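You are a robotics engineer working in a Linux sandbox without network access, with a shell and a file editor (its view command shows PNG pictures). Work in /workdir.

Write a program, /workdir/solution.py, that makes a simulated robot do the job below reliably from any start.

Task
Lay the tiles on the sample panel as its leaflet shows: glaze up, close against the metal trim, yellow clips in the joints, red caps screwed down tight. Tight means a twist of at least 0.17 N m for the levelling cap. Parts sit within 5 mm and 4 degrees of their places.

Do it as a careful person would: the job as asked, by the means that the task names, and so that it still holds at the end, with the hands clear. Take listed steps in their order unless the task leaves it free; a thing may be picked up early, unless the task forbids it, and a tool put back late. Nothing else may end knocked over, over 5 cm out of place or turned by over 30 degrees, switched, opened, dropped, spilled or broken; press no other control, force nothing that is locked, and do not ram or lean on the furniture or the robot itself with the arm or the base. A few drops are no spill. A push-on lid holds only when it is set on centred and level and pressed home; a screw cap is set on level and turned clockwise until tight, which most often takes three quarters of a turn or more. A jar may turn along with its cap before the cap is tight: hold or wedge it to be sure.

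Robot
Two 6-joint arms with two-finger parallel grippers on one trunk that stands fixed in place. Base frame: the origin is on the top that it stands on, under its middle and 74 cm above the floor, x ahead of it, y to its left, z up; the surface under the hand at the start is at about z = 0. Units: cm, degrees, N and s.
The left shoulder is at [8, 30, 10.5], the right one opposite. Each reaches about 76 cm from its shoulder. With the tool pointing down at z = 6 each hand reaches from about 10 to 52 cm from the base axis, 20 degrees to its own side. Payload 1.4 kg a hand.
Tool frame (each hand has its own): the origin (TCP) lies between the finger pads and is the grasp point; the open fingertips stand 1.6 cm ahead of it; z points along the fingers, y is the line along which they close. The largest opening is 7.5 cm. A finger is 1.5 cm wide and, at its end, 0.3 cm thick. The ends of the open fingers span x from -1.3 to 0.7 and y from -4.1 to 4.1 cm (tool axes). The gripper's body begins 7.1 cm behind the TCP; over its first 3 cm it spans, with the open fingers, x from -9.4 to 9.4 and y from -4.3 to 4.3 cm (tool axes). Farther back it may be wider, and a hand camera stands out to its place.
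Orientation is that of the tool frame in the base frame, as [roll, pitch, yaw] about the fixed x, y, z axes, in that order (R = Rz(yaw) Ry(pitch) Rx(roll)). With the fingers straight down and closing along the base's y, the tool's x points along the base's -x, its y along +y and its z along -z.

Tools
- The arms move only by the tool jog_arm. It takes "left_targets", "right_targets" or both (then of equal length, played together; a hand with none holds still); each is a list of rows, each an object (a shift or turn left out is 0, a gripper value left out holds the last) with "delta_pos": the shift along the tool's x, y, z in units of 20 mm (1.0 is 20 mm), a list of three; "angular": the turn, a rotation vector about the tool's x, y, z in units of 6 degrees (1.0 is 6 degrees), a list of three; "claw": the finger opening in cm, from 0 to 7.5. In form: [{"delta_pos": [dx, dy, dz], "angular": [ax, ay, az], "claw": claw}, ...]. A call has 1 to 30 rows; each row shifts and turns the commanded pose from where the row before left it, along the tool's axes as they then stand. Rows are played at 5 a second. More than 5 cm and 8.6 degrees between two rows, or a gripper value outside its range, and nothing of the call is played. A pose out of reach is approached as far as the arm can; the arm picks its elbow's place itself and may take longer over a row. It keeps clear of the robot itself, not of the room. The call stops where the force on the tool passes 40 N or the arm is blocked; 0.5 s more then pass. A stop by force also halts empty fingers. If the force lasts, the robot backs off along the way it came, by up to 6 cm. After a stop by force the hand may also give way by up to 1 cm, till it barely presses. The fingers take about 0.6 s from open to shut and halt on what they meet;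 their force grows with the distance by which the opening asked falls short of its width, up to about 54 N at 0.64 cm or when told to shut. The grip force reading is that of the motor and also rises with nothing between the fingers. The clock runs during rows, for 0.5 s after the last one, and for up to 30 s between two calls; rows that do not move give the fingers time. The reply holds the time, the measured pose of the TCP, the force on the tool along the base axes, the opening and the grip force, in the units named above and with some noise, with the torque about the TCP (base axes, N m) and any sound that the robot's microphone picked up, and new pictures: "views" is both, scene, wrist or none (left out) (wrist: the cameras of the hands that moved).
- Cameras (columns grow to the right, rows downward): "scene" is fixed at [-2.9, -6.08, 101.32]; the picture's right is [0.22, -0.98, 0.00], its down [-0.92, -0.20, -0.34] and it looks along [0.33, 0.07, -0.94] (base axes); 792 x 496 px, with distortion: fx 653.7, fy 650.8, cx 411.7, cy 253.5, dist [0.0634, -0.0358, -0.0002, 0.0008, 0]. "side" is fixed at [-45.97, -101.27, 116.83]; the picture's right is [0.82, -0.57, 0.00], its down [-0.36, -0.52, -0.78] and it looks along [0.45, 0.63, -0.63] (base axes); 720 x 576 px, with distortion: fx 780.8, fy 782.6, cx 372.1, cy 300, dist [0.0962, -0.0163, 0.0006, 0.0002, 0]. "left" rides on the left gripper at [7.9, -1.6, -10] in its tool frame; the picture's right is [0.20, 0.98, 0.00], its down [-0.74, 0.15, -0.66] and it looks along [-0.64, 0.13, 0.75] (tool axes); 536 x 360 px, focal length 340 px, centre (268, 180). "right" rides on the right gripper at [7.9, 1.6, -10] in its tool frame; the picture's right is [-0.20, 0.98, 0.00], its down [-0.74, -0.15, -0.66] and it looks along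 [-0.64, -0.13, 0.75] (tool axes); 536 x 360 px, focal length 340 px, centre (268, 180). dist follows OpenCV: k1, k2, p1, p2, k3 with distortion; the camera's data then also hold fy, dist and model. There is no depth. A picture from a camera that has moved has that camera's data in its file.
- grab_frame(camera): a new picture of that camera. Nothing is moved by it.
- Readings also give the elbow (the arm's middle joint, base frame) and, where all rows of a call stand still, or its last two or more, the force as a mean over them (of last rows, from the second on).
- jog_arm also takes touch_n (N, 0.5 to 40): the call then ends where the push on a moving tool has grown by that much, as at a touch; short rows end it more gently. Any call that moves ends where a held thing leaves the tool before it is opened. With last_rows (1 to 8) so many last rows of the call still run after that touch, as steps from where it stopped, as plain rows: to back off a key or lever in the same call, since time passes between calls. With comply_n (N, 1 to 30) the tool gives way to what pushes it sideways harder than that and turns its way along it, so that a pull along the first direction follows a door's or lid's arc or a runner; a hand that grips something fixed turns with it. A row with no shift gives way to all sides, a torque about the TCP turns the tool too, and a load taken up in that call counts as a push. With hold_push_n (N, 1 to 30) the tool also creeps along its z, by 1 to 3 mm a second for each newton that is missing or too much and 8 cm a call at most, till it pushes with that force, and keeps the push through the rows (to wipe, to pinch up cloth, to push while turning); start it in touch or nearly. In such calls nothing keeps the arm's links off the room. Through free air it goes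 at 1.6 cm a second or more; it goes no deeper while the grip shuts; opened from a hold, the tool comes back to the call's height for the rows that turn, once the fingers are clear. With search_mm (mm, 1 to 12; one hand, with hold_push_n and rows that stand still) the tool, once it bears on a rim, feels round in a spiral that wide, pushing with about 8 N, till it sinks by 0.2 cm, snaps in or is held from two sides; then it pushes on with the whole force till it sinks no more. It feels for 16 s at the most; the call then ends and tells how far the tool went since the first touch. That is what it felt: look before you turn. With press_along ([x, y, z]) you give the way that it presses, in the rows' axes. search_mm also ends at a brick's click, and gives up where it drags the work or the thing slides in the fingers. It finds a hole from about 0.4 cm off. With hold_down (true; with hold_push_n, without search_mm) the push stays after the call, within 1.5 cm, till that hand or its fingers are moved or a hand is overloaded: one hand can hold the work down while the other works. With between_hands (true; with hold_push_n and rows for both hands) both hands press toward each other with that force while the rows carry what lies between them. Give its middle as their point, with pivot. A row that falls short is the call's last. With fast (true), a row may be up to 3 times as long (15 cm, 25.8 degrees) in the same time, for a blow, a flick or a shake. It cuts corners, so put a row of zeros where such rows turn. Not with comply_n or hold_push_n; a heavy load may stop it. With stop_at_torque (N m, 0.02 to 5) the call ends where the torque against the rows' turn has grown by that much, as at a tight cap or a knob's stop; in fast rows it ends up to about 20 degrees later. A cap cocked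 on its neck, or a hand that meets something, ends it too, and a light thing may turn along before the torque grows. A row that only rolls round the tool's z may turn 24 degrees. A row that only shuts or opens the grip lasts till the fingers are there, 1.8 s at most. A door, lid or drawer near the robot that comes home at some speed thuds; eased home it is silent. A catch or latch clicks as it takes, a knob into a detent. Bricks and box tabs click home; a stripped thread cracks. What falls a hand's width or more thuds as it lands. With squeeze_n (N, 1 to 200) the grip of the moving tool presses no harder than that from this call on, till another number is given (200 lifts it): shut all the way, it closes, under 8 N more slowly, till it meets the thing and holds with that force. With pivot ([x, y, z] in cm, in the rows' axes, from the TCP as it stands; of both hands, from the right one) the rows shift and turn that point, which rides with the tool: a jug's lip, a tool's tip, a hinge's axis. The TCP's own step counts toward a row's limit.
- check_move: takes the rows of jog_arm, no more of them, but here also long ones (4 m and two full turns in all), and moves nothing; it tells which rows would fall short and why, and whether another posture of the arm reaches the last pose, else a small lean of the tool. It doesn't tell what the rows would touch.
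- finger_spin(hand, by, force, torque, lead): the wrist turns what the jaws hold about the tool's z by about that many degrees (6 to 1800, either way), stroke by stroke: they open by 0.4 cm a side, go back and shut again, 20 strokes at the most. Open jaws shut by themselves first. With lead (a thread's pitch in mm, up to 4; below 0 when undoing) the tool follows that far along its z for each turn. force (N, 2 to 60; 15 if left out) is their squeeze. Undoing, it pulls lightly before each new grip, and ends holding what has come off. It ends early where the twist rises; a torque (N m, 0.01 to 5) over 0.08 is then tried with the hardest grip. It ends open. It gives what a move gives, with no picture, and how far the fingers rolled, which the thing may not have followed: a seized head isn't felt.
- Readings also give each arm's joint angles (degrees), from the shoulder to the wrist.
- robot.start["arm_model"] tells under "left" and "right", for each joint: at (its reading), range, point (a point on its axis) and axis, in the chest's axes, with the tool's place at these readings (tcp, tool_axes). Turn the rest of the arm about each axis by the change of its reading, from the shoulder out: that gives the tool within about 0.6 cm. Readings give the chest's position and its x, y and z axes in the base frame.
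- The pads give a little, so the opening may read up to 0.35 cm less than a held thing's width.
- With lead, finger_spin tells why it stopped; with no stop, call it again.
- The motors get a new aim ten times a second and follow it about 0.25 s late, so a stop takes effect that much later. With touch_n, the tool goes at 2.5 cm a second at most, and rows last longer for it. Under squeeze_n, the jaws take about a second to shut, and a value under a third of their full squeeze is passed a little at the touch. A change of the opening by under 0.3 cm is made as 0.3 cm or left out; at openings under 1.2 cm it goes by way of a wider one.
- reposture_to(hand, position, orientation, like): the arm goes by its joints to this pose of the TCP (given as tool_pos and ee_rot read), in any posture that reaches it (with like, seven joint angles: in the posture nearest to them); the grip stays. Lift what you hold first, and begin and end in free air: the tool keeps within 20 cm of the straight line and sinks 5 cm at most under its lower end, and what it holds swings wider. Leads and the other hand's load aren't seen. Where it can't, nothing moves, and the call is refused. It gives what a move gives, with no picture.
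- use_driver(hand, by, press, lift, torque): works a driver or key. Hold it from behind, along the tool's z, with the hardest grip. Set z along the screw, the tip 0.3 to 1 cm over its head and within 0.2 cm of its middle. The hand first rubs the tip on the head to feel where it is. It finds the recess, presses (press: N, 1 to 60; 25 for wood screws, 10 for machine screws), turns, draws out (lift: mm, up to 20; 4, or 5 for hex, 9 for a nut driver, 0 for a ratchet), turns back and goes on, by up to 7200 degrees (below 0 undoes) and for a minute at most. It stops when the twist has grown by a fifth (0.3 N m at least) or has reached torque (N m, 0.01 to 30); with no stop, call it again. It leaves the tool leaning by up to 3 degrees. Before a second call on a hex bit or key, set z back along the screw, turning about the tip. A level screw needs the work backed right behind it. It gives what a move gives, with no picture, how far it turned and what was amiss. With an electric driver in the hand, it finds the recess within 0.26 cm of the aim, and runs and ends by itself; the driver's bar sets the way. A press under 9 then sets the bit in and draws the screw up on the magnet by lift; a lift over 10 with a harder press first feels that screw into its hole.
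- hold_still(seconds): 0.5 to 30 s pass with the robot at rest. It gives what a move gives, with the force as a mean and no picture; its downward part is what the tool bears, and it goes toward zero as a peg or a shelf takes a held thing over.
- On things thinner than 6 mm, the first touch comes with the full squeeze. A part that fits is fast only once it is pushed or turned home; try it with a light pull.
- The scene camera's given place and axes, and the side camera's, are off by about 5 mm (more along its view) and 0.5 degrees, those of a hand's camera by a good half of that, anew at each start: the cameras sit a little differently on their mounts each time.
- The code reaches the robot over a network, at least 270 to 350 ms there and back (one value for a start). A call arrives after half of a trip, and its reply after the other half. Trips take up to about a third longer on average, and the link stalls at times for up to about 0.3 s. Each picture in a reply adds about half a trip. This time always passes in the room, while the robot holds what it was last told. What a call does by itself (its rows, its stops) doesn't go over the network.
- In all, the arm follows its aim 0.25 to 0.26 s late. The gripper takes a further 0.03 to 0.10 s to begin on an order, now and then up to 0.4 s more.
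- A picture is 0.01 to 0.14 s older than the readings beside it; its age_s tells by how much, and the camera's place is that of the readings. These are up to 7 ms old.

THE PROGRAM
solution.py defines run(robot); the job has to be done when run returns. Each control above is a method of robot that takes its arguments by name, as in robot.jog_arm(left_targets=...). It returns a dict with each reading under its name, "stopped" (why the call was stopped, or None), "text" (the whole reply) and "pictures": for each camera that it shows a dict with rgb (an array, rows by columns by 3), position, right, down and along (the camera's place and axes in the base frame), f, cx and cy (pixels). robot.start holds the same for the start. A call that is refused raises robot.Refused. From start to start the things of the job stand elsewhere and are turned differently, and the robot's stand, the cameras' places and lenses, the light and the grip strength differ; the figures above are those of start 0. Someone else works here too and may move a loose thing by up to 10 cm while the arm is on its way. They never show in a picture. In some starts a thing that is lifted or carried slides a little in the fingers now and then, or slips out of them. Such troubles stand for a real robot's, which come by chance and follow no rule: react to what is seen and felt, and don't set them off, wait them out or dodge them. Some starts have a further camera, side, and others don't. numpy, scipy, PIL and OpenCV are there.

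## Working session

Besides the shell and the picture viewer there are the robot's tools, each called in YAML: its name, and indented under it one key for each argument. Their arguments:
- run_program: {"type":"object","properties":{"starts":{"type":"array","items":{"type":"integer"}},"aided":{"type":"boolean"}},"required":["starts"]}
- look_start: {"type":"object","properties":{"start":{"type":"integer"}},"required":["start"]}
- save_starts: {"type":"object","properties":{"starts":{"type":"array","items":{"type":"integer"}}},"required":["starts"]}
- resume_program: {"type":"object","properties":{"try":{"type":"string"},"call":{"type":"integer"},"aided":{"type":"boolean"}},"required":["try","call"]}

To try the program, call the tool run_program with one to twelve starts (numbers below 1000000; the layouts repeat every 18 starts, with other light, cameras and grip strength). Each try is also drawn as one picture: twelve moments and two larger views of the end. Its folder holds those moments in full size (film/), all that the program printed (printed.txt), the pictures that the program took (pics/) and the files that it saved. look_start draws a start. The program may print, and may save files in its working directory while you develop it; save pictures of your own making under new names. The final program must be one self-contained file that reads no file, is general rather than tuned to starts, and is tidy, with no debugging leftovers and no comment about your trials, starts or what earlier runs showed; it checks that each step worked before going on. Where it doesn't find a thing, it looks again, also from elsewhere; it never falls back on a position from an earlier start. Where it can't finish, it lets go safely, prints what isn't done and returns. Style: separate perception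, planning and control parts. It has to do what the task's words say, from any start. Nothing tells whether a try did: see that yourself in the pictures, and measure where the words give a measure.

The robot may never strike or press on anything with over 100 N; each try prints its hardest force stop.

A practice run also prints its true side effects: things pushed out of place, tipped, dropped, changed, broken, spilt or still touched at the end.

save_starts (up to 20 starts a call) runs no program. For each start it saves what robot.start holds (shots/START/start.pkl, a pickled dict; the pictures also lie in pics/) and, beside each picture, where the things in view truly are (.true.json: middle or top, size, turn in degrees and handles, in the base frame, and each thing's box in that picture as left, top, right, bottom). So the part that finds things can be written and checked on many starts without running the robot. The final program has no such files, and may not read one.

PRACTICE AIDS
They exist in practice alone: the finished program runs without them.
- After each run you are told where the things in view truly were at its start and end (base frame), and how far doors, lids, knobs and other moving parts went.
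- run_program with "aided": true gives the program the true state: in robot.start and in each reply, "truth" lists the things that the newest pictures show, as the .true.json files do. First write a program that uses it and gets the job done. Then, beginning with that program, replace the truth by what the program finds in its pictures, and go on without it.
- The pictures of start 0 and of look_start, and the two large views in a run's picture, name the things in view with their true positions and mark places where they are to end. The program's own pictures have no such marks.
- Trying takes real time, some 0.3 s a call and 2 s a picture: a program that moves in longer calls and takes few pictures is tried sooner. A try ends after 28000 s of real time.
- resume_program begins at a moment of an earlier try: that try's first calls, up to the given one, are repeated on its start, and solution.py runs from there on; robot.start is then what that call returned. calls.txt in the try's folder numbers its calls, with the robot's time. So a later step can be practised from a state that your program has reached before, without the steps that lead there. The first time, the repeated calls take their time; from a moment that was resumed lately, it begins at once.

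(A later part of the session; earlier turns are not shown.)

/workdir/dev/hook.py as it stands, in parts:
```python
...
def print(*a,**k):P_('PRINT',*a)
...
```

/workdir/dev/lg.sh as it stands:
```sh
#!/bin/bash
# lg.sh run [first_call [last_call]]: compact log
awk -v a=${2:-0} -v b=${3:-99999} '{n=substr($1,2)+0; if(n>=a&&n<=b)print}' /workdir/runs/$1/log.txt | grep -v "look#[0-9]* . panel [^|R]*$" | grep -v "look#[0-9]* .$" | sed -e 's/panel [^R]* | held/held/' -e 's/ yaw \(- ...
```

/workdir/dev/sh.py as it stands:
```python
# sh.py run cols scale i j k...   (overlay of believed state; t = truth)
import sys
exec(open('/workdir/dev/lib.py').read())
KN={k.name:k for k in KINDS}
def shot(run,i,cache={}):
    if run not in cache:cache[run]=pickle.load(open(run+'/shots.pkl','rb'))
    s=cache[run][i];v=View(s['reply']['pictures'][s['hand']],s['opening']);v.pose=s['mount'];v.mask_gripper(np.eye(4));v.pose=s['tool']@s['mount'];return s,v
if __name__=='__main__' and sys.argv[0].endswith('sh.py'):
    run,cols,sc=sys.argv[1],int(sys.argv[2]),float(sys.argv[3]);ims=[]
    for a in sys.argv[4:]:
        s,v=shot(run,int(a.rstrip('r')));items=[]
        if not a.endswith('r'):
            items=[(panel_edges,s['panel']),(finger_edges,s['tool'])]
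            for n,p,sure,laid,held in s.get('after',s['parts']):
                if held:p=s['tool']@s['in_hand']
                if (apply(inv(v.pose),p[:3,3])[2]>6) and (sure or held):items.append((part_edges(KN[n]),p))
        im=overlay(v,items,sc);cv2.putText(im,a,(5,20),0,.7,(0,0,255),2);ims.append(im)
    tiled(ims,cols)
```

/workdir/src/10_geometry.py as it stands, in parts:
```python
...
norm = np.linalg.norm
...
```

```bash
cd /workdir && cat src/60_control.py; for s in 19 20 21 22 26 27 28 29 30 32 33 34; do echo == $s; grep PRINT runs/026_start$s/log.txt | cut -c1-140| uniq -f2 -c; done
```

```text
# ======================================================================================
# Control
# ======================================================================================

class Link:
    """The robot and its newest readings."""

    def __init__(self, robot):
        self.robot, self.readings, self.tools = robot, {}, {}
        self.take_in(robot.start)

    def take_in(self, reply):
        self.readings.update(reply)
        for hand in HANDS:
            if f"{hand}_ee_rot" in reply:
                roll, pitch, yaw = np.array(reply[f"{hand}_ee_rot"]) * DEG
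                turn = rotation(yaw * EZ) @ rotation(pitch * EY) @ rotation(roll * EX)
                self.tools[hand] = make_pose(reply[f"{hand}_tool_pos"], turn)

    def call(self, control, **arguments):
        try:
            reply = getattr(self.robot, control)(**arguments)
        except self.robot.Refused as refusal:
            raise Setback(f"{control} is refused: {refusal}") from refusal
        self.take_in(reply)
        return reply

    def picture(self, camera):
        return self.call("grab_frame", camera=camera)["pictures"][camera]


def paced(poses, speed):
    """One pose a row along a run of poses, easing in and out. speed is in cm a row."""
    steps = np.array([step_between(first, second) for first, second in zip(poses, poses[1:])])
    efforts = np.maximum(norm(steps[:, :3], axis=1) / speed, norm(steps[:, 3:], axis=1) / (7.5 * DEG))
    marks = np.r_[0, np.cumsum(efforts + 1e-9)]
    if marks[-1] < 0.5:
        return [poses[-1]]
    strides = np.r_[0.5, np.ones(int(np.ceil(max(0, marks[-1] - 0.9)))), 0.4]
    places = np.interp(np.cumsum(strides) / strides.sum() * marks[-1], marks, np.arange(len(poses)))
    return [between(poses[int(p)], poses[int(p) + 1], p % 1) for p in places[:-1]] + [poses[-1]]


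class Arm:
    """One arm. Its methods take true poses of the tool; the command is kept in the readings' terms."""

    def __init__(self, link, hand, planner):
        self.link, self.hand, self.planner = link, hand, planner
        self.calibration, self.chain = planner.calibration, planner.chains[hand]
        self.command, self.trim = self.reading, np.zeros(6)
        self.load, self.in_hand, self.taken_at = None, np.eye(4), None

    @property
    def reading(self):
        return self.link.tools[self.hand]

    @property
    def angles(self):
        return np.array(self.link.readings[f"{self.hand}_joint angles"])[self.chain.used] * DEG

    @property
    def opening(self):
        return float(self.link.readings[f"{self.hand}_grip_width"])

    @property
    def twist(self):
        """The torque on the tool about the vertical, against a clockwise turn."""
        return float(self.link.readings[f"{self.hand}_torque"][2])

    @property
    def tool(self):
        return self.calibration.tool(self.hand, self.angles, self.reading)

    @property
    def parked(self):
        return np.abs(self.angles - self.planner.parked(self.hand)).max() < 5 * DEG

    @property
    def held_up(self):
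        lag = step_between(self.reading, self.command)
        return norm(lag[:3]) > 1.5 or norm(lag[3:]) > 4 * DEG

    def hulls(self):
        """Rough convex pieces of the whole arm."""
        points, ball = self.chain.forward(self.angles)[1], box((-3.5,) * 3, (3.5,) * 3)
        links = [np.vstack([first + ball, second + ball]) for first, second in zip(points, points[1:])]
        return links + [apply(self.reading, gripper_points(WIDEST))]

    def play(self, commands, claw=None, claw_row=0, **options):
        """Sends the commands, one a row. Gives why the robot stopped, or None."""
        rows = []
        for before, after in zip([self.command] + commands, commands):
            step = step_between(np.eye(4), inv(before) @ after)
            rows.append({"delta_pos": (step[:3] / 2).tolist(), "angular": (step[3:] / (6 * DEG)).tolist()})
        if claw is not None:
            rows[min(claw_row, len(rows) - 1)]["claw"] = float(np.clip(claw, 0, WIDEST))
        for first in range(0, len(rows), 30):
            reply = self.link.call("jog_arm", **{f"{self.hand}_targets": rows[first:first + 30]}, **options)
            self.command = commands[first:first + 30][-1]
            stop = reply["stopped"] or "out of reach" in reply["text"] and self.held_up and "a pose is out of reach"
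            if stop:
                self.command, self.trim = self.reading, np.zeros(6)
                if self.load is not None and "left the tool" in stop:
                    self.let_go(sure=False)
                return stop
        return None

    def let_go(self, sure):
        """Notes that the load is no longer in the hand."""
        part, self.load = self.load, None
        part.pose, part.held, part.sure = self.tool @ self.in_hand, False, sure

    def run(self, commands, claw=None, **options):
        stop = self.play(commands, claw, **options)
        if stop:
            raise Setback(f"the {self.hand} arm stopped: {stop}")

    def commands_for(self, tools):
        angles = self.angles
        for tool in tools:
            angles = self.calibration.angles_for(self.hand, tool, angles)
            if angles is None or self.chain.slack(angles) < -2.5 * DEG:
                raise Setback(f"a pose is out of the {self.hand} arm's reach")
            yield nudged(self.chain.forward(angles)[0], self.trim)

    def glide(self, *tools, speed=1.0, claw=None, wait=0):
        """Moves in straight lines through the poses, and stays for so many rows."""
        commands = [self.command]
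        for command in self.commands_for(tools):
            commands += paced([commands[-1], command], speed)
        self.run(commands[1:] + commands[-1:] * wait, claw)

    def sweep(self, tools, claw=None, **options):
        """Moves through closely spaced poses without a halt. Gives why the robot stopped, or None."""
        return self.play(paced([self.command, *self.commands_for(tools)], 1.0), claw, **options)

    def rise(self, height, aside=np.zeros(3)):
        """Moves aside and then up, leaning the tool if the wrist cannot keep its turn."""
        start = shifted(self.reading, aside)
        top = self.chain.forward(self.chain.nearest(shifted(start, height * EZ), self.angles))[0]
        self.run(paced([self.command, nudged(start, self.trim)], 0.6) + paced([nudged(start, self.trim), nudged(top, self.trim)], 1.0))

    def settle(self, tool, tolerance=0.08, tries=3):
        """Trims the command until the tool stands at a pose in free air."""
        for _ in range(tries):
            error = step_between(self.tool, tool)
            if norm(error[:2]) < tolerance and abs(error[2]) < 1.5 * tolerance and norm(error[3:]) < 0.8 * DEG:
                return
            self.correct(0.8)
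            self.glide(tool)

    def correct(self, gain=1.0):
        """Notes how far the tool trails its command in free air, for the moves that follow."""
        if self.held_up:
            raise Setback(f"the {self.hand} hand is held up")
        self.trim = self.trim + gain * (step_between(self.reading, self.command) - self.trim)

    def advance(self, tool, direction, least, most):
        """Pushes on to a pose. The arm gives like a spring, so the command leads the tool by at least
        and at most so much. Gives how far the tool stays short."""
        ahead = least
        while True:
            self.glide(shifted(tool, ahead * direction), speed=0.35)
            short = (tool - self.tool)[:3, 3] @ direction
            if short < 0.07 or ahead + short > most - 0.1:
                return short
            ahead = min(most - short, ahead + short + 0.05)

    def feel(self, tool, direction):
        """Goes to a pose and on along a level direction until something holds the tool back."""
        former, risen = -np.inf, 0.0
        for ahead in np.arange(0.25, 2.4, 0.35):
            self.glide(shifted(tool, ahead * direction - risen * EZ), speed=0.4)
            past = (self.tool - tool)[:3, 3] @ direction
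            if ahead - past > 0.75 or ahead - past > 0.45 and past - former < 0.15:
                return
            former, risen = past, risen + 0.7 * (self.tool - tool)[2, 3]
        raise Setback(f"the {self.hand} hand feels nothing in its way")

    def relax(self):
        """Takes the command back to where the tool is, so that it presses on nothing."""
        self.run(paced([self.command, self.reading], 1.0))
        self.trim = np.zeros(6)

    def grip(self, opening, **options):
        self.run([self.command], opening, **options)

    def travel(self, goal, claw=None):
        """Goes over all things to a posture."""
        start = self.chain.inverse(self.command, self.angles)
        openings = np.unique(np.linspace(self.opening, self.opening if claw is None else claw, 3).round(1))
        body = [gripper_points(opening) for opening in openings]
        if self.load is not None:
            sag = 0.7 * (self.load.kind.shape == "tile")
            body.append(apply(self.in_hand, part_points(self.load.kind) - sag * EZ))
        runs = self.planner.path(self.hand, self.angles if start is None else start, goal, np.vstack(body))
        commands, starts = [self.command], []
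        for postures in runs:
            starts.append(len(commands))
            if len(postures):
                poses = [commands[-1]] + [self.chain.forward(angles)[0] for angles in postures[1:]]
                commands += paced(poses, 3.0 if len(postures) > 8 else 1.6)
        self.trim = np.zeros(6)
        self.run(commands[1:] + commands[-1:], claw, claw_row=starts[1] if starts[1] > 1 else 0)
        self.command = between(self.command, self.reading, 0.3)
        self.correct(0.3)

    def go_to(self, tool, claw=None):
        angles = self.planner.posture(self.hand, tool)
        if angles is None:
            raise Setback(f"a pose is out of the {self.hand} arm's reach")
        self.travel(angles, claw)

    def park(self):
        if not self.parked:
            self.travel(self.planner.parked(self.hand))


class Screwing:
    """Turns a cap clockwise about its stem, in strokes between the first and the last of some headings.
    The hand bears down lightly, which keeps the clip's foot in its lane. The tiles give way a little
    under a tight cap, so it then bears down more, and towards the far trim."""

    STEP, PRESS, LEAD = 3 * DEG, 0.3, 0.7

    def __init__(self, arm, place, level, lean, headings, to_trim):
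        self.arm, self.place, self.start_level, self.lean, self.to_trim = arm, place, level, lean, to_trim
        self.first, self.last = headings[0], headings[-1]
        self.heading, self.turned = self.first, 0.0

    @property
    def level(self):
        return max(TILE_TOP, self.start_level - THREAD_PITCH * self.turned / (2 * np.pi))

    def tool(self):
        return screwing(self.place, self.level - 0.05, self.heading, self.lean)

    def turn_to(self, heading, holding):
        """The tool's poses on the way to a heading; the cap follows if it is held."""
        for step in np.linspace(self.heading, heading, 2 + int(abs(heading - self.heading) / (10 * DEG)))[1:]:
            self.heading, self.turned = step, self.turned + holding * (self.heading - step)
            yield shifted(self.tool(), -self.PRESS * holding * EZ)

    def take_hold(self, opening):
        stop = self.arm.sweep(self.turn_to(self.first, False), opening)
        if stop:
            raise Setback(f"the {self.arm.hand} arm stopped: {stop}")
        self.arm.correct(0.6)
        self.arm.settle(self.tool(), 0.12, tries=2)
        self.arm.grip(0.0)
        if abs(self.arm.opening - 2 * NECK_RADIUS) > 0.45:
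            raise Setback("the fingers miss the cap")

    def stroke(self):
        """Turns to the end of the stroke. Tells whether the cap resisted on the way."""
        stop = self.arm.sweep(self.turn_to(self.last, True), stop_at_torque=0.14)
        if stop:
            short = (yaw_of(self.arm.tool @ inv(self.tool())) + np.pi / 2) % (2 * np.pi) - np.pi / 2
            self.heading, self.turned = self.heading + short, self.turned - short
        return bool(stop)

    def strain(self, twist):
        """Turns on in small steps until the twist is reached, the stroke ends or the cap proves to run
        freely. Gives the highest twist."""
        twists, lead = [0.0], self.LEAD * (self.to_trim - EZ)
        while self.heading > self.last and twists[-1] < twist and (len(twists) < 7 or max(twists[-6:]) > 0.12):
            tools = self.turn_to(self.heading - self.STEP, True)
            self.arm.glide(*(shifted(tool, lead * (max(twists) > 0.12)) for tool in tools), wait=3)
            twists.append(self.arm.twist)
        if max(twists) > 0.12:
            unwound = self.heading + yaw_of(self.arm.reading @ inv(self.arm.command)) + 0.7 * self.STEP
            self.arm.glide(*(shifted(tool, lead) for tool in self.turn_to(unwound, False)), wait=2)
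            self.arm.relax()
        return max(twists)


== 19
      1 [601 1336] PRINT done 14
== 20
      1 [72 143] PRINT Setback: the right hand feels nothing in its way.
      1 [258 484] PRINT Setback: the clip is not where it was.
      1 [675 1425] PRINT done 14
== 21
      1 [617 1334] PRINT done 14
== 22
      8 [242 447] PRINT Setback: the clip of row 2, left cannot be reached for a push.
      1 [252 456] PRINT Giving up a step fails again and again
      1 [252 456] PRINT done 6
== 26
      1 [30 71] PRINT Setback: the left arm stopped: stopped in row 8 (left hand): the held thing left the tool; the commanded pose is now the measu
      1 [640 1422] PRINT done 14
== 27
      1 [645 1401] PRINT done 14
== 28
      1 [606 1331] PRINT done 14
== 29
      1 [69 148] PRINT Setback: the white tile of row 1, right does not go down.
      1 [636 1419] PRINT done 14
== 30
      2 [69 141] PRINT Setback: the right hand feels nothing in its way.
      1 [649 1401] PRINT done 14
== 32
      1 [67 142] PRINT Setback: a pose is out of the right arm's reach.
      1 [619 1356] PRINT done 14
== 33
      8 [618 1390] PRINT Setback: the cap of row 2, right does not become tight.
      1 [1009 2631] PRINT Giving up a step fails again and again
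      1 [1013 2643] PRINT done 13
== 34
      1 [66 139] PRINT Setback: a pose is out of the right arm's reach.
      1 [614 1361] PRINT done 14
```

```bash
cd /workdir && W=170 dev/lg.sh 026_start22 215 253; python dev/hist.py 026_start22 | tail -12
```

```text
[215 398] locate green tile sd [0.02 0.02 0.02] 55/57 d [0.03 -0.] est-true [-0. -0.21 -0.02] true [-7.8 -22.8 3.9] 90 ERR [0.03 -0.18] -0.2
[217 403] locate green tile sd [0.02 0.03 0.02] 90/90 d [0.02 0.32] est-true [0.01 0.11 -0.01] true [-7.8 -22.8 3.9] 90 ERR [0.04 0.14] 0.1
[217 403] == checkpoint green tile of row 2, right
[217 403] take clip left [18.38 25.83 0.7] lean -0 w 0.2
[219 408] measure clip True 81/88 d [-0.11 -0.19 -0.04 1.24 -0.98 1.04] est-true [-0.02 0. 0.06] true [-29.1 0.1 2.5] yaw -119 tilt 17 tilt 17
[225 416] look#51 l held 62/68 d [-0.29 0.01 -0.45 -0.07 -6.84 -0.26] est-true [-0.15 0.06 0.19] true [-29.1 0.3 4.2] yaw -119 tilt 2
[227 421] look#52 l held 61/68 d [0.02 0.01 -0.04 -0.1 -0.15 0.39] est-true [-0.09 0.09 0.16] true [-13.1 -10.6 7.] yaw -91 tilt 2
[236 435] locate clip sd [0.02 0.02 0.02] 58/83 d [0.2 -0.02] est-true [0.12 0.18 -0.07] true [-13. -10.8 5.2] yaw -89 tilt 7 ERR [-2.4 -0.02] 0.3
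[239 442] advance short 0.03 lag [0.33 -0.07 0.15 -0.16 -0.53 -0.18] F [-1.4, 0.3, -0.8]
[242 447] locate clip sd [0.03 0.04 0.02] 28/48 d [0.27 -0.03] est-true [0.09 -0.04 0.03] true [-10.3 -10.6 5.1] -90 ERR [0.27 -0.04] -0.3
[242 447] PRINT Setback: the clip of row 2, left cannot be reached for a push.
[242 447] relax lag [-0.04 0.05 -0.1 0.06 0.31 -0.1] F [0.1, 0.0, -0.4] load at [-10.88 -10.93 5.25]
[246 456] scan gr?(30,38,1.7) wh?(37,-17,1.7) cl(22,38,0.9) ca(19,5,0.9) ca?(8,7,-0.0) ca?(15,-4,-0.0) ca?(8,-9,-0.0)
[246 456] PRINT Setback: the clip of row 2, left cannot be reached for a push.
[247 456] scan gr?(30,38,1.7) wh?(37,-17,1.7) cl(22,38,0.9) ca(19,5,0.9) ca?(8,7,-0.0) ca?(15,-4,-0.0) ca?(8,-9,-0.0)
[247 456] PRINT Setback: the clip of row 2, left cannot be reached for a push.
[248 456] scan gr?(30,38,1.7) wh?(37,-17,1.7) cl(22,38,0.9) ca(19,5,0.9) ca?(8,7,-0.0) ca?(15,-4,-0.0) ca?(8,-9,-0.0)
[248 456] PRINT Setback: the clip of row 2, left cannot be reached for a push.
[249 456] scan gr?(30,38,1.7) wh?(37,-17,1.7) cl(22,38,0.9) ca(19,5,0.9) ca?(8,7,-0.0) ca?(15,-4,-0.0) ca?(8,-9,-0.0)
[249 456] PRINT Setback: the clip of row 2, left cannot be reached for a push.
[250 456] scan gr?(30,38,1.7) wh?(37,-17,1.7) cl(22,38,0.9) ca(19,5,0.9) ca?(8,7,-0.0) ca?(15,-4,-0.0) ca?(8,-9,-0.0)
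[250 456] PRINT Setback: the clip of row 2, left cannot be reached for a push.
[251 456] scan gr?(30,38,1.7) wh?(37,-17,1.7) cl(22,38,0.9) ca(19,5,0.9) ca?(8,7,-0.0) ca?(15,-4,-0.0) ca?(8,-9,-0.0)
[251 456] PRINT Setback: the clip of row 2, left cannot be reached for a push.
[252 456] scan gr?(30,38,1.7) wh?(37,-17,1.7) cl(22,38,0.9) ca(19,5,0.9) ca?(8,7,-0.0) ca?(15,-4,-0.0) ca?(8,-9,-0.0)
[252 456] PRINT Setback: the clip of row 2, left cannot be reached for a push.
[252 456] PRINT Giving up a step fails again and again
[252 456] PRINT done 6
199 T2R(-1.3 0 0 tilt2)
201 T2R(-1.3 0 0)
206 T2R(-0.4 0.1 0)
207 T2R(-0.2 0.1 0)
212 T2R(0.1 0.1 0)
228 c2L(-2.4 0.1 0 tilt1)
230 c2L(-2.4 -0.2 0 tilt7)
232 c2L(-2.4 -0.2 1 tilt8)
233 c2L(-2.4 -0.2 1 tilt7)
238 c2L(0.1 0 0)
239 T2L(0.2 0 1) c2L(0.3 0 0)
END T1L(0.1 0 0) T1R(0.1 0.3 0) T2L(0.2 0 1) T2R(0.1 0.1 0) c1L(0.1 0 0) c1R(0.1 0 0) c2L(0.3 0 0)
```

```bash
cd /workdir && ls runs/026_start33; W=150 dev/lg.sh 026_start33 545 625
```

```text
calls.txt
ck_016.pkl
ck_049.pkl
ck_091.pkl
ck_123.pkl
ck_147.pkl
ck_190.pkl
ck_227.pkl
ck_251.pkl
ck_274.pkl
ck_312.pkl
ck_353.pkl
ck_424.pkl
ck_491.pkl
ck_552.pkl
film
film.png
log.txt
pics
printed.txt
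shots.pkl
solution.py
trace.pkl
[548 1193] relax lag [0.65 -0.01 -0.64 0.36 -1.19 1.4] F [-0.9, 1.6, 3.5] load at [-10.58 -10.75 4.32]
[549 1194] strain from 64 to 48 turned 1127 peak 0.39
[551 1195] locate cap sd [0.02 0.03 0.06] 93/118 d [0.05 0.09] est-true [-0.06 0.02 0.04] true [-10.4 -10.6 5.8] -154 ERR [0.02 0.02 0.01] -40.3
[552 1198] == checkpoint cap of row 2, left
[552 1198] take cap left [23.66 -8.95 0.92] lean 12 w 2.5
[554 1203] measure cap True 87/107 d [-0.11 -0.18 0.01 0.14 0.11 -1.] est-true [0.06 -0.05 0.02] true [-24.2 -33.3 2.4] -90 tilt 0
[559 1211] look#99 l held 51/79 d [-0.05 0.02 0.18 1.4 7.01 -0.11] est-true [0.23 -0.27 -0.44] true [-24.2 -33.3 3.6] yaw -90 tilt 1
[561 1216] look#100 l panel 35/51 REJ corr [-0.01 -0.04 0.09 0.03 0. -0.02] | held 44/78 d [-0.07 0.02 0.26 0.93 3.46 -0.05] est-true [0.78 -0.25 -0.6
[568 1227] relax lag [-0.18 0.04 -0.13 0.23 0.35 -0.28] F [0.7, -1.1, 0.5] load at [-10.35 -26.15 5.28]
[572 1235] locate cap sd [0.02 0.05 0.06] 88/117 d [0.1 0.17] est-true [-0. -0.04 0.23] true [-10.2 -25.9 5.8] -70 ERR [0.28 -0.04 0.2] -39.9
[618 1390] PRINT Setback: the cap of row 2, right does not become tight.
[618 1390] relax lag [-0.37 -0.1 -0.44 0.59 0.18 -1.01] F [-0.1, 0.0, -0.7] load at [-10.29 -26.09 3.94]
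[623 1402] scan
[625 1411] locate cap sd [0.02 0.04 0.05] 87/122 d [0.04 0.06] est-true [0.03 -0.08 0.23] true [-10.2 -25.8 5.8] -74 ERR [0.31 0.02 0.2] -39.6
```

```bash
cd /workdir && python dev/hist.py 026_start33 553 630 | tail -40; python dev/tr.py runs/026_start33 560 582 x | cut -c1-420
```

```text
568 c2R(0 0 -1)
570 c2R(0.1 0 1)
575 c2R(0.2 0.1 0 tilt1) c2L(0.1 0 -3)
576 c2R(0.1 0.1 0)
578 c2R(0.2 0 2)
579 T2R(0 0.2 2) c2R(0.2 0.1 0 tilt1) c2L(0.2 0 -3)
580 c2R(0.2 0.1 0) c2L(0.1 0 -3)
582 c2R(0.2 0 1 tilt1)
583 c1R(0.1 0 -3) c2R(0.2 0.1 0 tilt1) c2L(0.2 0 -3)
588 c2R(0.2 0.1 0)
591 c2R(0.2 0 1)
592 T3R(0 0.1 0) T2L(0.1 0 1) c2R(0.2 0 0)
595 c2R(0.2 0.1 0)
596 T3R(0.1 0.1 0) c2R(0.2 0.1 0 tilt1)
597 c2R(0.2 0.1 0)
602 T2R(0.1 0.2 2) c1R(0.1 0 -2) c2R(0.2 0.1 0 tilt1)
603 c2R(0.2 0.1 0)
606 c2R(0.2 0.1 0 tilt1)
607 c2R(0.3 0.1 0 tilt1)
608 c2R(0.2 0 0)
612 c2R(0.2 0.1 0)
613 c2R(0.2 0 2)
617 c2R(0.2 0.1 0 tilt1)
618 c2R(0.2 0.1 0)
628 c2R(0.3 0.1 0 tilt1)
629 c2R(0.2 0.1 0)
END T1L(0 0 0) T1R(0 0.1 0) T2L(0 0 1) T2R(0.1 0.1 2) T3L(0 0 0) T3R(0.2 0.2 1) c1L(0.1 0 -3) c1R(0.1 0 -2) c2L(0.1 0 -3) c2R(0.3 0 1)
560 jog_ar l 14   t 1215.5 [35.83, -1.31, 11.25] [179.9, 19.9, 142.0] lag [0.03 0.19 0.36] [-0.3 -0.4  0. ] F [-1.1, 1.0, -0.8] T [-0.04, -0.02, -0.01] w 2.52 54.9 
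    []
561 grab_frame {'camera': 'left'}
562 jog_ar l 2   t 1217.5 [35.74, -0.82, 11.25] [178.9, 23.7, 142.0] lag [-0.1   0.    0.21] [-0.4 -0.3 -0.1] F [-0.2, -1.4, -0.3] T [0.03, -0.01, 0.02] w 2.52 54.9 
    []
563 jog_ar l 1   t 1218.6 [35.68, -0.84, 11.18] [178.9, 23.8, 142.0] lag [-0.14 -0.08  0.24] [-0.5 -0.3 -0.2] F [0.3, 0.7, 0.0] T [-0.03, -0.02, 0.0] w 2.52 54.9 
    []
564 jog_ar l 1   t 1219.8 [35.66, -0.87, 11.19] [179.0, 23.8, 142.1] lag [-0.17 -0.14  0.25] [-0.6 -0.3 -0.4] F [-0.1, 0.3, 0.7] T [-0.02, -0.03, 0.03] w 2.52 55.2 
    []
565 jog_ar l 1   t 1220.9 [35.55, -0.95, 11.19] [179.1, 23.8, 141.9] lag [-0.09 -0.13  0.26] [-0.6 -0.4 -0.3] F [-0.3, -0.3, -0.1] T [-0.01, -0.03, 0.02] w 2.52 55.0 
    []
566 jog_ar l 6   t 1223.0 [35.56, -1.01, 10.24] [179.2, 24.1, 142.0] lag [-0.1  -0.07  0.07] [-0.3 -0.2 -0.3] F [-0.6, -0.5, -0.3] T [0.04, 0.03, 0.02] w 2.52 55.3 
    []
567 jog_ar l 5   t 1224.9 [35.56, -0.97, 9.51] [179.2, 24.1, 142.0] lag [-0.09 -0.11  0.06] [-0.3 -0.2 -0.3] F [0.0, 0.4, 0.0] T [0.02, 0.01, 0.01] w 2.52 55.4 
    []
568 jog_ar l 5   t 1226.8 [35.65, -1.13, 8.95] [179.3, 24.9, 142.0] lag [-0.18  0.04 -0.13] [ 0.2  0.3 -0.3] F [0.7, -1.1, 0.5] T [-0.01, 0.0, -0.02] w 2.52 54.9 
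    []
569 jog_ar l 1   t 1227.9 [35.7, -1.1, 8.94] [179.3, 24.9, 142.1] lag [-0.05 -0.03  0.01] [ 0.   0.  -0.1] F [-0.6, -0.7, 0.7] T [-0.02, 0.01, -0.04] w 2.52 55.7 
    []
570 jog_ar l 1  4.3 t 1229.5 [35.69, -1.08, 8.94] [179.3, 24.9, 142.1] lag [-0.04 -0.05  0.01] [-0.   0.  -0.1] F [0.3, -0.3, 0.7] T [-0.01, -0.01, 0.01] w 4.34 0.0 
    []
571 jog_ar l 22   t 1235.4 [36.88, -1.95, 9.05] [-178.5, 9.3, -118.1] lag [-0.11  0.02 -0.24] [0.2 0.4 0.1] F [-0.3, -0.5, -0.1] T [0.0, 0.0, 0.01] w 4.34 0.1 
    []
572 grab_frame {'camera': 'left'}
573 jog_ar l 3  4.3 t 1237.6 [37.01, -1.64, 7.56] [-179.3, 9.4, -118.1] lag [-0.06 -0.01  0.05] [-0.1  0.  -0.1] F [0.3, -0.7, 0.5] T [0.03, 0.0, 0.01] w 4.34 0.1 
    []
574 jog_ar l 1  0.0 t 1238.9 [36.97, -1.61, 7.56] [-179.4, 9.4, -118.2] lag [-0.02 -0.04  0.05] [-0.1 -0.1 -0.1] F [-0.6, 0.0, 0.3] T [-0.01, 0.0, 0.02] w 2.57 54.7 
    []
575 jog_ar l 26 {'stop_at_torque': 0.14}  t 1245.0 [37.0, -0.96, 7.52] [179.4, 11.5, 62.0] lag [ 0.02 -0.04 -0.32] [ 0.5  0.  -0.6] F [-2.3, 1.8, -0.6] T [-0.04, -0.02, 0.04] w 2.57 55.1 
    []
576 jog_ar l 1  4.3 t 1246.3 [37.0, -0.94, 7.47] [179.5, 11.4, 61.7] lag [ 0.02 -0.06 -0.27] [ 0.3 -0.  -0.3] F [-0.8, -0.2, -0.5] T [-0.04, 0.0, 0.01] w 4.26 0.1 
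    []
577 jog_ar l 26  4.3 t 1252.4 [37.05, -1.72, 7.5] [-178.8, 9.5, -118.3] lag [-0.12  0.05  0.02] [0.  0.5 0. ] F [0.4, 0.1, 1.0] T [0.0, -0.02, -0.04] w 4.26 0.1 
    []
578 jog_ar l 1  0.0 t 1253.7 [37.0, -1.65, 7.55] [-179.1, 9.4, -118.2] lag [-0.07 -0.02 -0.03] [-0.   0.1 -0.1] F [0.9, -1.9, 0.3] T [-0.01, -0.01, -0.01] w 2.57 54.4 
    []
579 jog_ar l 26 {'stop_at_torque': 0.14}  t 1260.2 [37.05, -1.01, 7.51] [179.6, 11.4, 62.1] lag [-0.08  0.04 -0.35] [ 0.3  0.1 -0.6] F [0.4, -0.3, 1.2] T [-0.04, -0.02, 0.04] w 2.57 55.0 
    []
580 jog_ar l 1  4.3 t 1261.5 [37.12, -0.98, 7.52] [179.5, 11.4, 61.9] lag [-0.15  0.01 -0.36] [ 0.4  0.2 -0.4] F [-1.0, 0.8, 0.6] T [0.0, 0.02, -0.02] w 4.29 0.1 
    []
581 jog_ar l 26  4.3 t 1267.6 [37.09, -1.69, 7.63] [-179.0, 9.1, -118.1] lag [-0.2   0.06 -0.15] [ 0.3  0.3 -0.1] F [-0.2, 1.8, -0.7] T [0.03, 0.01, 0.01] w 4.29 0.1 
    []
582 jog_ar l 1  0.0 t 1268.9 [37.01, -1.58, 7.62] [-179.3, 9.2, -118.0] lag [-0.12 -0.05 -0.14] [ 0.1  0.1 -0.3] F [-0.7, 0.2, -0.5] T [0.0, 0.0, 0.0] w 2.57 54.6 
    []
```

```bash
cd /workdir && grep -n "look#100" runs/026_start33/log.txt; cat dev/mt.py | head -40; python dev/mt.py 3 1 026_start33:98 026_start33:99 026_start33:100 026_start33:101 026_start33:102 026_start33:103
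```

```text
233:[561 1216] look#100 l panel 35/51 REJ corr [-0.01 -0.04 0.09 0.03 0. -0.02] | held 44/78 d [-0.07 0.02 0.26 0.93 3.46 -0.05] est-true [0.78 -0.25 -0.68] true [-11.1 -26. 9.7] yaw -70 tilt 7
# mt.py cols scale run:shot[:p] ...  edge matches of laid parts (and panel with :p), of loose sure parts with :l
import sys
exec(open('/workdir/dev/sh.py').read().split("if __name__")[0])
ims=[]
for a in sys.argv[3:]:
    a=a.split(':');s,v=shot('runs/'+a[0],int(a[1]));mode=a[2] if len(a)>2 else ''
    parts=[(KN[n],s['tool']@s['in_hand'] if h else p,laid,h,su) for n,p,su,laid,h in s.get('after',s['parts'])];parts=[q for q in parts if q[2] or q[3] or ('l' in mode and q[4])]
    def bl(but):return [(s['panel'],*t) for t in TRIMS]+[(q[1],lo-.04,hi+.04) for q in parts if q is not but for lo,hi in q[0].boxes]
    def edges(view,_):
        out=[]
        for q in parts+([None] if 'p' in mode else []):
            pose=s['panel'] if q is None else q[1];b=bl(q)
            if apply(inv(v.pose),pose[:3,3])[2]<5 and q is not None:continue
            for P,D,c in (panel_edges if q is None else part_edges(q[0],b))(view,pose):
                W=apply(pose,P);k=~hidden(view.pose[:3,3],W,b);out.append((W[k],(D@pose[:3,:3].T)[k],c))
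        return out
    im=matches(v,edges,np.eye(4),(),float(sys.argv[2]));cv2.putText(im,':'.join(a),(5,20),0,.6,(0,0,255),2);ims.append(im)
tiled(ims,int(sys.argv[1]))
```

View /workdir/dev/m.png

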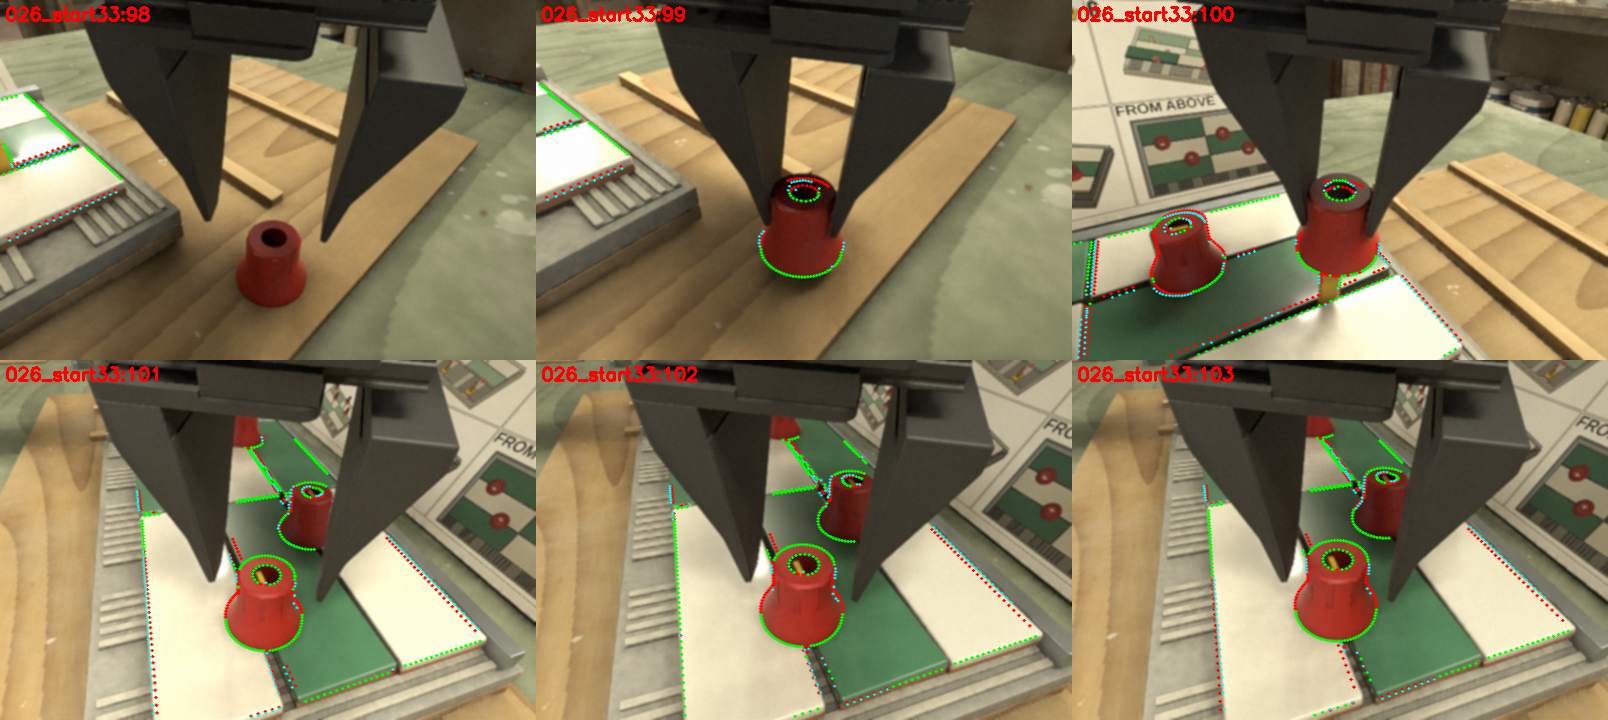

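```bash
cd /workdir && cat dev/hist.py; cat dev/x1.py | head -150
```

```text
# hist.py run : true places of laid parts (panel frame) whenever they change
import pickle,sys,numpy as np
tr=pickle.load(open('/workdir/runs/%s/trace.pkl'%sys.argv[1],'rb'))
a=int(sys.argv[2]) if len(sys.argv)>2 else 0;b=int(sys.argv[3]) if len(sys.argv)>3 else 99999
NOM={}
for r in range(3):
    for c in range(2):NOM['T%d%s'%(r+1,'LR'[c])]=(-2.6-5.3*r,-7.6-15.3*c,3.9)
for r in range(2):
    for c in range(2):
        y=(-4.6,-10.6,-19.9,-25.9)[2*c+r];NOM['c%d%s'%(r+1,'LR'[c])]=(-5.25-5.3*r,y,5.1)
last={};pan=None
for n,ctl,k,r,cm in tr:
    th=r.get('truth')
    if not th:continue
    if isinstance(th,dict):th=th.get('things',[])
    pn=[t for t in th if 'panel' in t['name']];o=[]
    if pn:
        p=(*pn[0]['centre'][:2],pn[0]['yaw'])
        if p!=pan:o.append('PANEL %.1f %.1f %d'%p)
        pan=p
    if pan is None:continue
    w=np.radians(pan[2]+90);R=np.array([[np.cos(w),-np.sin(w)],[np.sin(w),np.cos(w)]])
    for t in th:
        kind='T' if 'brick' in t['name'] else 'c' if 'clip' in t['name'] else None
        if not kind:continue
        l=np.r_[(np.array(t['centre'][:2])-pan[:2])@R-(8.6,15.3),t['centre'][2]]
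        for nm,q in NOM.items():
            if nm[0]==kind and np.linalg.norm(l-q)<(2 if kind=="T" else 2.9):
                v='%.1f %.1f %d'%(*(l-q)[:2]+0.001,(t['yaw']-pan[2]+90)%180-90)+(' tilt%d'%t['tilt'] if t['tilt'] else '')
                if last.get(nm)!=v:o.append(nm+'('+v.replace('-0.0','0').replace('0.0','0')+')')
                last[nm]=v
    if o and a<=n<=b:print(n,' '.join(o))
print('END',' '.join(k+'('+v.replace('-0.0','0').replace('0.0','0')+')' for k,v in sorted(last.items())))


def run(robot):
    job=make_job(robot)
    try:
        try:
            if not RESUME:job.persist(job.prepare);checkpoint('prepared')
            for count in range(len(job.slots)):job.persist(job.fill_all,job.slots[:count+1])
        except Setback as s:print('Giving up',s)
        job.leave();print('done',sum(s.done for s in job.slots))
    except Exception:P_(traceback.format_exc())
    dump()
```

```bash
cd /workdir && cat > dev/caps.py <<'E'
# caps.py run a b : true poses of caps near the panel per call
import pickle,sys,numpy as np
tr=pickle.load(open('/workdir/runs/%s/trace.pkl'%sys.argv[1],'rb'))
a,b=int(sys.argv[2]),int(sys.argv[3]);last={}
for n,ctl,k,r,cm in tr:
    th=r.get('truth')
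    if not th or not a<=n<=b:continue
    if isinstance(th,dict):th=th.get('things',[])
    cl=[t for t in th if 'clip' in t['name']]
    o=[]
    for t in th:
        if 'cap' in t['name']:
            c=min(cl,key=lambda c:np.linalg.norm(np.array(c['centre'][:2])-t['centre'][:2])) if cl else None
            if c is None or np.linalg.norm(np.array(c['centre'][:2])-t['centre'][:2])>2:continue
            s='%s d(%.1f %.1f) z %.1f yaw %d tilt %d | clip z %.1f yaw %d tilt %d'%(t['name'][-8:],*(np.array(t['centre'][:2])-c['centre'][:2]),t['centre'][2],t['yaw'],t['tilt'],c['centre'][2],c['yaw'],c['tilt'])
            key=tuple(np.round(np.array(c['centre'][:2])/3))
            if last.get(key)!=s:o.append(s)
            last[key]=s
    if o:print(n,ctl,' || '.join(o))
E
python dev/caps.py 026_start33 556 580; echo; python dev/caps.py 026_start33 495 520;  sed -n 1,200p src/20_kit.py
```

```text
556 jog_arm ling cap d(0.0 0.0) z 5.8 yaw -96 tilt 0 | clip z 5.1 yaw 87 tilt 0 || ling cap d(0.0 0.0) z 5.8 yaw -107 tilt 0 | clip z 5.1 yaw -92 tilt 0 || ling cap d(0.0 0.0) z 5.8 yaw -154 tilt 0 | clip z 5.1 yaw 87 tilt 0
560 jog_arm ling cap d(-0.5 -0.1) z 9.7 yaw -70 tilt 7 | clip z 5.1 yaw -90 tilt 0
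562 jog_arm ling cap d(-0.4 0.5) z 9.7 yaw -70 tilt 11 | clip z 5.1 yaw -90 tilt 0
564 jog_arm ling cap d(-0.5 0.4) z 9.7 yaw -70 tilt 11 | clip z 5.1 yaw -90 tilt 0
565 jog_arm ling cap d(-0.5 0.3) z 9.7 yaw -70 tilt 11 | clip z 5.1 yaw -90 tilt 0
566 jog_arm ling cap d(-0.5 0.3) z 8.7 yaw -70 tilt 11 | clip z 5.1 yaw -90 tilt 0
567 jog_arm ling cap d(-0.6 0.3) z 8.0 yaw -70 tilt 11 | clip z 5.1 yaw -90 tilt 0
568 jog_arm ling cap d(-0.4 0.2) z 7.4 yaw -70 tilt 12 | clip z 5.1 yaw -91 tilt 0
570 jog_arm ling cap d(0.3 0.0) z 5.8 yaw -70 tilt 0 | clip z 5.1 yaw -89 tilt 0
575 jog_arm ling cap d(0.2 0.0) z 5.8 yaw 110 tilt 1 | clip z 5.1 yaw -90 tilt 1 || ling cap d(0.1 0.0) z 5.8 yaw -154 tilt 0 | clip z 5.1 yaw 87 tilt 0
576 jog_arm ling cap d(0.3 0.0) z 5.8 yaw 109 tilt 0 | clip z 5.1 yaw -90 tilt 0
578 jog_arm ling cap d(0.2 0.0) z 5.8 yaw 108 tilt 0 | clip z 5.1 yaw -88 tilt 0 || ling cap d(0.0 0.0) z 5.8 yaw -154 tilt 0 | clip z 5.1 yaw 87 tilt 0
579 jog_arm ling cap d(0.2 -0.1) z 5.8 yaw -72 tilt 1 | clip z 5.1 yaw -90 tilt 1
580 jog_arm ling cap d(0.2 0.0) z 5.8 yaw -71 tilt 0 | clip z 5.1 yaw -90 tilt 0 || ling cap d(0.1 0.0) z 5.8 yaw -154 tilt 0 | clip z 5.1 yaw 87 tilt 0

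495 jog_arm ling cap d(0.0 0.0) z 5.8 yaw -96 tilt 0 | clip z 5.1 yaw 87 tilt 0 || ling cap d(0.0 0.0) z 5.8 yaw -108 tilt 0 | clip z 5.1 yaw -93 tilt 0
499 jog_arm ling cap d(-0.1 0.0) z 9.4 yaw -129 tilt 2 | clip z 5.1 yaw 90 tilt 0
501 jog_arm ling cap d(0.1 0.0) z 9.4 yaw -129 tilt 3 | clip z 5.1 yaw 90 tilt 0
502 jog_arm ling cap d(0.1 0.0) z 9.3 yaw -129 tilt 3 | clip z 5.1 yaw 90 tilt 0
504 jog_arm ling cap d(0.1 0.0) z 9.1 yaw -129 tilt 2 | clip z 5.1 yaw 90 tilt 0
505 jog_arm ling cap d(0.1 0.0) z 8.0 yaw -129 tilt 2 | clip z 5.1 yaw 90 tilt 0
506 jog_arm ling cap d(0.1 -0.1) z 7.3 yaw -129 tilt 2 | clip z 5.1 yaw 90 tilt 0
507 jog_arm ling cap d(0.0 0.0) z 5.8 yaw -108 tilt 0 | clip z 5.2 yaw -93 tilt 0 || ling cap d(-0.1 0.0) z 6.7 yaw -129 tilt 2 | clip z 5.1 yaw 91 tilt 2
509 jog_arm ling cap d(0.0 0.0) z 5.8 yaw -108 tilt 0 | clip z 5.1 yaw -93 tilt 0 || ling cap d(0.0 0.0) z 6.7 yaw -128 tilt 0 | clip z 5.1 yaw 91 tilt 0
514 jog_arm ling cap d(0.0 0.0) z 6.7 yaw -128 tilt 0 | clip z 5.1 yaw 90 tilt 0
515 jog_arm ling cap d(0.0 0.0) z 6.5 yaw 53 tilt 0 | clip z 5.1 yaw 87 tilt 0
519 jog_arm ling cap d(0.0 0.0) z 6.5 yaw 56 tilt 1 | clip z 5.1 yaw 91 tilt 1
520 jog_arm ling cap d(0.0 0.0) z 6.4 yaw -123 tilt 1 | clip z 5.1 yaw 87 tilt 1
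# ======================================================================================
# The kit, the leaflet and the gripper
# ======================================================================================

# The panel's frame: origin under the inner corner of the trim, at the height of the bench,
# x towards the far trim and y towards the left trim.
BOARD_TOP, RACK_TOP, SLAB_TOP, RIB_TOP, TRIM_TOP = 0.9, 1.7, 3.13, 3.43, 4.4
PANEL_LOW, PANEL_HIGH = np.array([-18.6, -31.75, BOARD_TOP]), np.array([1.3, 1.25, SLAB_TOP])
PANEL_MIDDLE = np.r_[(PANEL_LOW + PANEL_HIGH)[:2] / 2, RIB_TOP]
BOARD = np.array([-27.7, -57.25, 0]), np.array([2.3, 26.75, BOARD_TOP])
RACKS, RACK_PLACES = (12.25, -42.75), (-1.1, -9.3, -17.5)
RAILS = [(np.array([-20.5, y - 0.6, 0]), np.array([1.8, y + 0.6, RACK_TOP])) for y in np.add.outer(RACKS, (-5, 5)).ravel()]
TRIMS = (((0, -31.42, SLAB_TOP), (1, 1, TRIM_TOP)), ((-18.07, 0, SLAB_TOP), (1, 1, TRIM_TOP)))
RIB_ENDS, RIB_WIDTH, RIB_PITCH = (-18.07, -0.08), 0.36, 0.75
RIBS = np.concatenate([np.linspace(*group) for group in (
    (-0.28, -3.09, 5), (-6.08, -9.10, 5), (-12.08, -18.40, 8), (-21.39, -24.40, 5), (-27.40, -31.04, 6))])
LANES = (-4.6, -10.6, -19.9, -25.9)

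# Each part's frame has its origin in the middle of its underside, with z up.
TILE = np.array([5.0, 15.0, 0.9])
GLAZE_START, GLAZE_ROUNDING = 0.58, 0.05
TILE_TOP = RIB_TOP + TILE[2]
FOOT = np.array([3.6, 2.4, 0.15])
STEM = np.array([0.2, 1.0, 4.0])
CAP_HEIGHT, SKIRT_RADIUS, SKIRT_RIM, NECK_RADIUS, NECK_START, BORE_RADIUS = 3.0, 1.88, 0.3, 1.25, 1.5, 0.62
STEM_TOP = SLAB_TOP + STEM[2]
THREAD_START, THREAD_PITCH = 5.2, 0.3
JOINT, TRIM_GAP = 0.3, 0.03


def standing(size):
    return np.array([-size[0] / 2, -size[1] / 2, 0]), np.array([size[0] / 2, size[1] / 2, size[2]])


class Kind:
    """A sort of part: its colour, its convex pieces, and the boxes that hide what is behind it."""

    def __init__(self, name, shape, colour, pieces, boxes):
        self.name, self.shape, self.colour, self.pieces, self.boxes = name, shape, colour, pieces, boxes
        self.corners = np.vstack(pieces)
        self.count, self.edge_noise = (3, 2.0) if shape == "tile" else (4, 1.2)
        self.middle = np.array([0, 0, 0.4 * self.corners[:, 2].max()])


GREEN, WHITE = (Kind(f"{colour} tile", "tile", colour, [box(*standing(TILE))], [standing(TILE)])
                for colour in ("green", "white"))
CLIP = Kind("clip", "clip", "yellow", [box(*standing(FOOT)), box(*standing(STEM))], [standing(FOOT), standing(STEM)])
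CAP = Kind("cap", "cap", "red",
           [np.vstack([ring(SKIRT_RADIUS, 0), ring(SKIRT_RADIUS, SKIRT_RIM), ring(NECK_RADIUS, NECK_START)]),
            np.vstack([ring(NECK_RADIUS, NECK_START), ring(NECK_RADIUS, CAP_HEIGHT)])],
           [standing((3.6, 3.6, 1.0)), standing((2.5, 2.5, CAP_HEIGHT))])
KINDS = (GREEN, WHITE, CLIP, CAP)


def footprint(kind):
    """Points spread under a standing part."""
    reach = kind.corners.max(0)
    return np.array([(x, y, 0) for x in np.linspace(-reach[0], reach[0], 5)
                     for y in np.linspace(-reach[1], reach[1], 15 if kind.shape == "tile" else 5)])


class Slot:
    """The place of one part on the panel."""

    def __init__(self, kind, row, column, position, under=None):
        self.kind, self.row, self.column, self.pose = kind, row, column, make_pose(position)
        self.under, self.part, self.done = under, None, False

    def take_in(self, part):
        self.part, part.slot = part, self

    def clear(self):
        self.part.slot, self.part, self.done = None, None, False

    def beneath(self):
        return [] if self.under is None else [self.under.part]

    def __str__(self):
        return f"{self.kind.name} of row {self.row + 1}, {HANDS[self.column]}"


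def leaflet():
    """The slots in the leaflet's order: chequered rows from the far trim on, each followed
    by the two clips of its joint, and last a cap for each clip."""
    slots, caps = [], []
    for row in range(3):
        x = -TRIM_GAP - TILE[0] / 2 - row * (TILE[0] + JOINT)
        for column in range(2):
            y = -TRIM_GAP - TILE[1] / 2 - column * (TILE[1] + JOINT)
            slots.append(Slot((GREEN, WHITE)[(row + column) % 2], row, column, (x, y, RIB_TOP)))
        for column in range(2 if row < 2 else 0):
            joint = x - (TILE[0] + JOINT) / 2, LANES[2 * column + row]
            slots.append(Slot(CLIP, row, column, (*joint, SLAB_TOP)))
            caps.append(Slot(CAP, row, column, (*joint, TILE_TOP), under=slots[-1]))
    return slots + caps


# A finger in the tool's frame, y counted outward from its pad: the corners of its outline
# as the hand's camera sees it, and its sections as (z, least x, thickness there, greatest thickness).
FINGERTIP, BLADE, WIDEST = 1.5, 0.66, 7.5
FINGER_OUTLINE = np.array([(-3.74, 0.15, -2.13), (-0.62, -0.01, 1.40), (0.65, 0.02, 1.50),
                           (0.65, 0.29, 1.50), (0.66, 0.77, -1.21), (0.64, 2.07, -4.26)])
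FINGER_SECTIONS = ((FINGERTIP, -0.62, 0.3, 0.3), (-1.2, -2.95, 0.5, 0.8), (-2.2, -3.85, 0.6, 1.2),
                   (-5.0, -7.4, 1.8, 2.45), (-7.1, -9.4, 2.6, 2.6))
PALM = (-9.4, -4.3, -10.1), (0.7, 4.3, -7.1)
CAMERA_BODY = (6.5, -3.2, -12.6), (9.6, 3.2, -9.0)


def finger_pieces(opening):
    """The convex pieces of both fingers."""
    sections = [np.array([(BLADE, 0, z), (BLADE, thick, z), (back, thin, z), (back, 0, z)]) + opening / 2 * EY
                for z, back, thin, thick in FINGER_SECTIONS]
    return [np.vstack(pair) * (1, side, 1) for side in (1, -1) for pair in zip(sections, sections[1:])]
```

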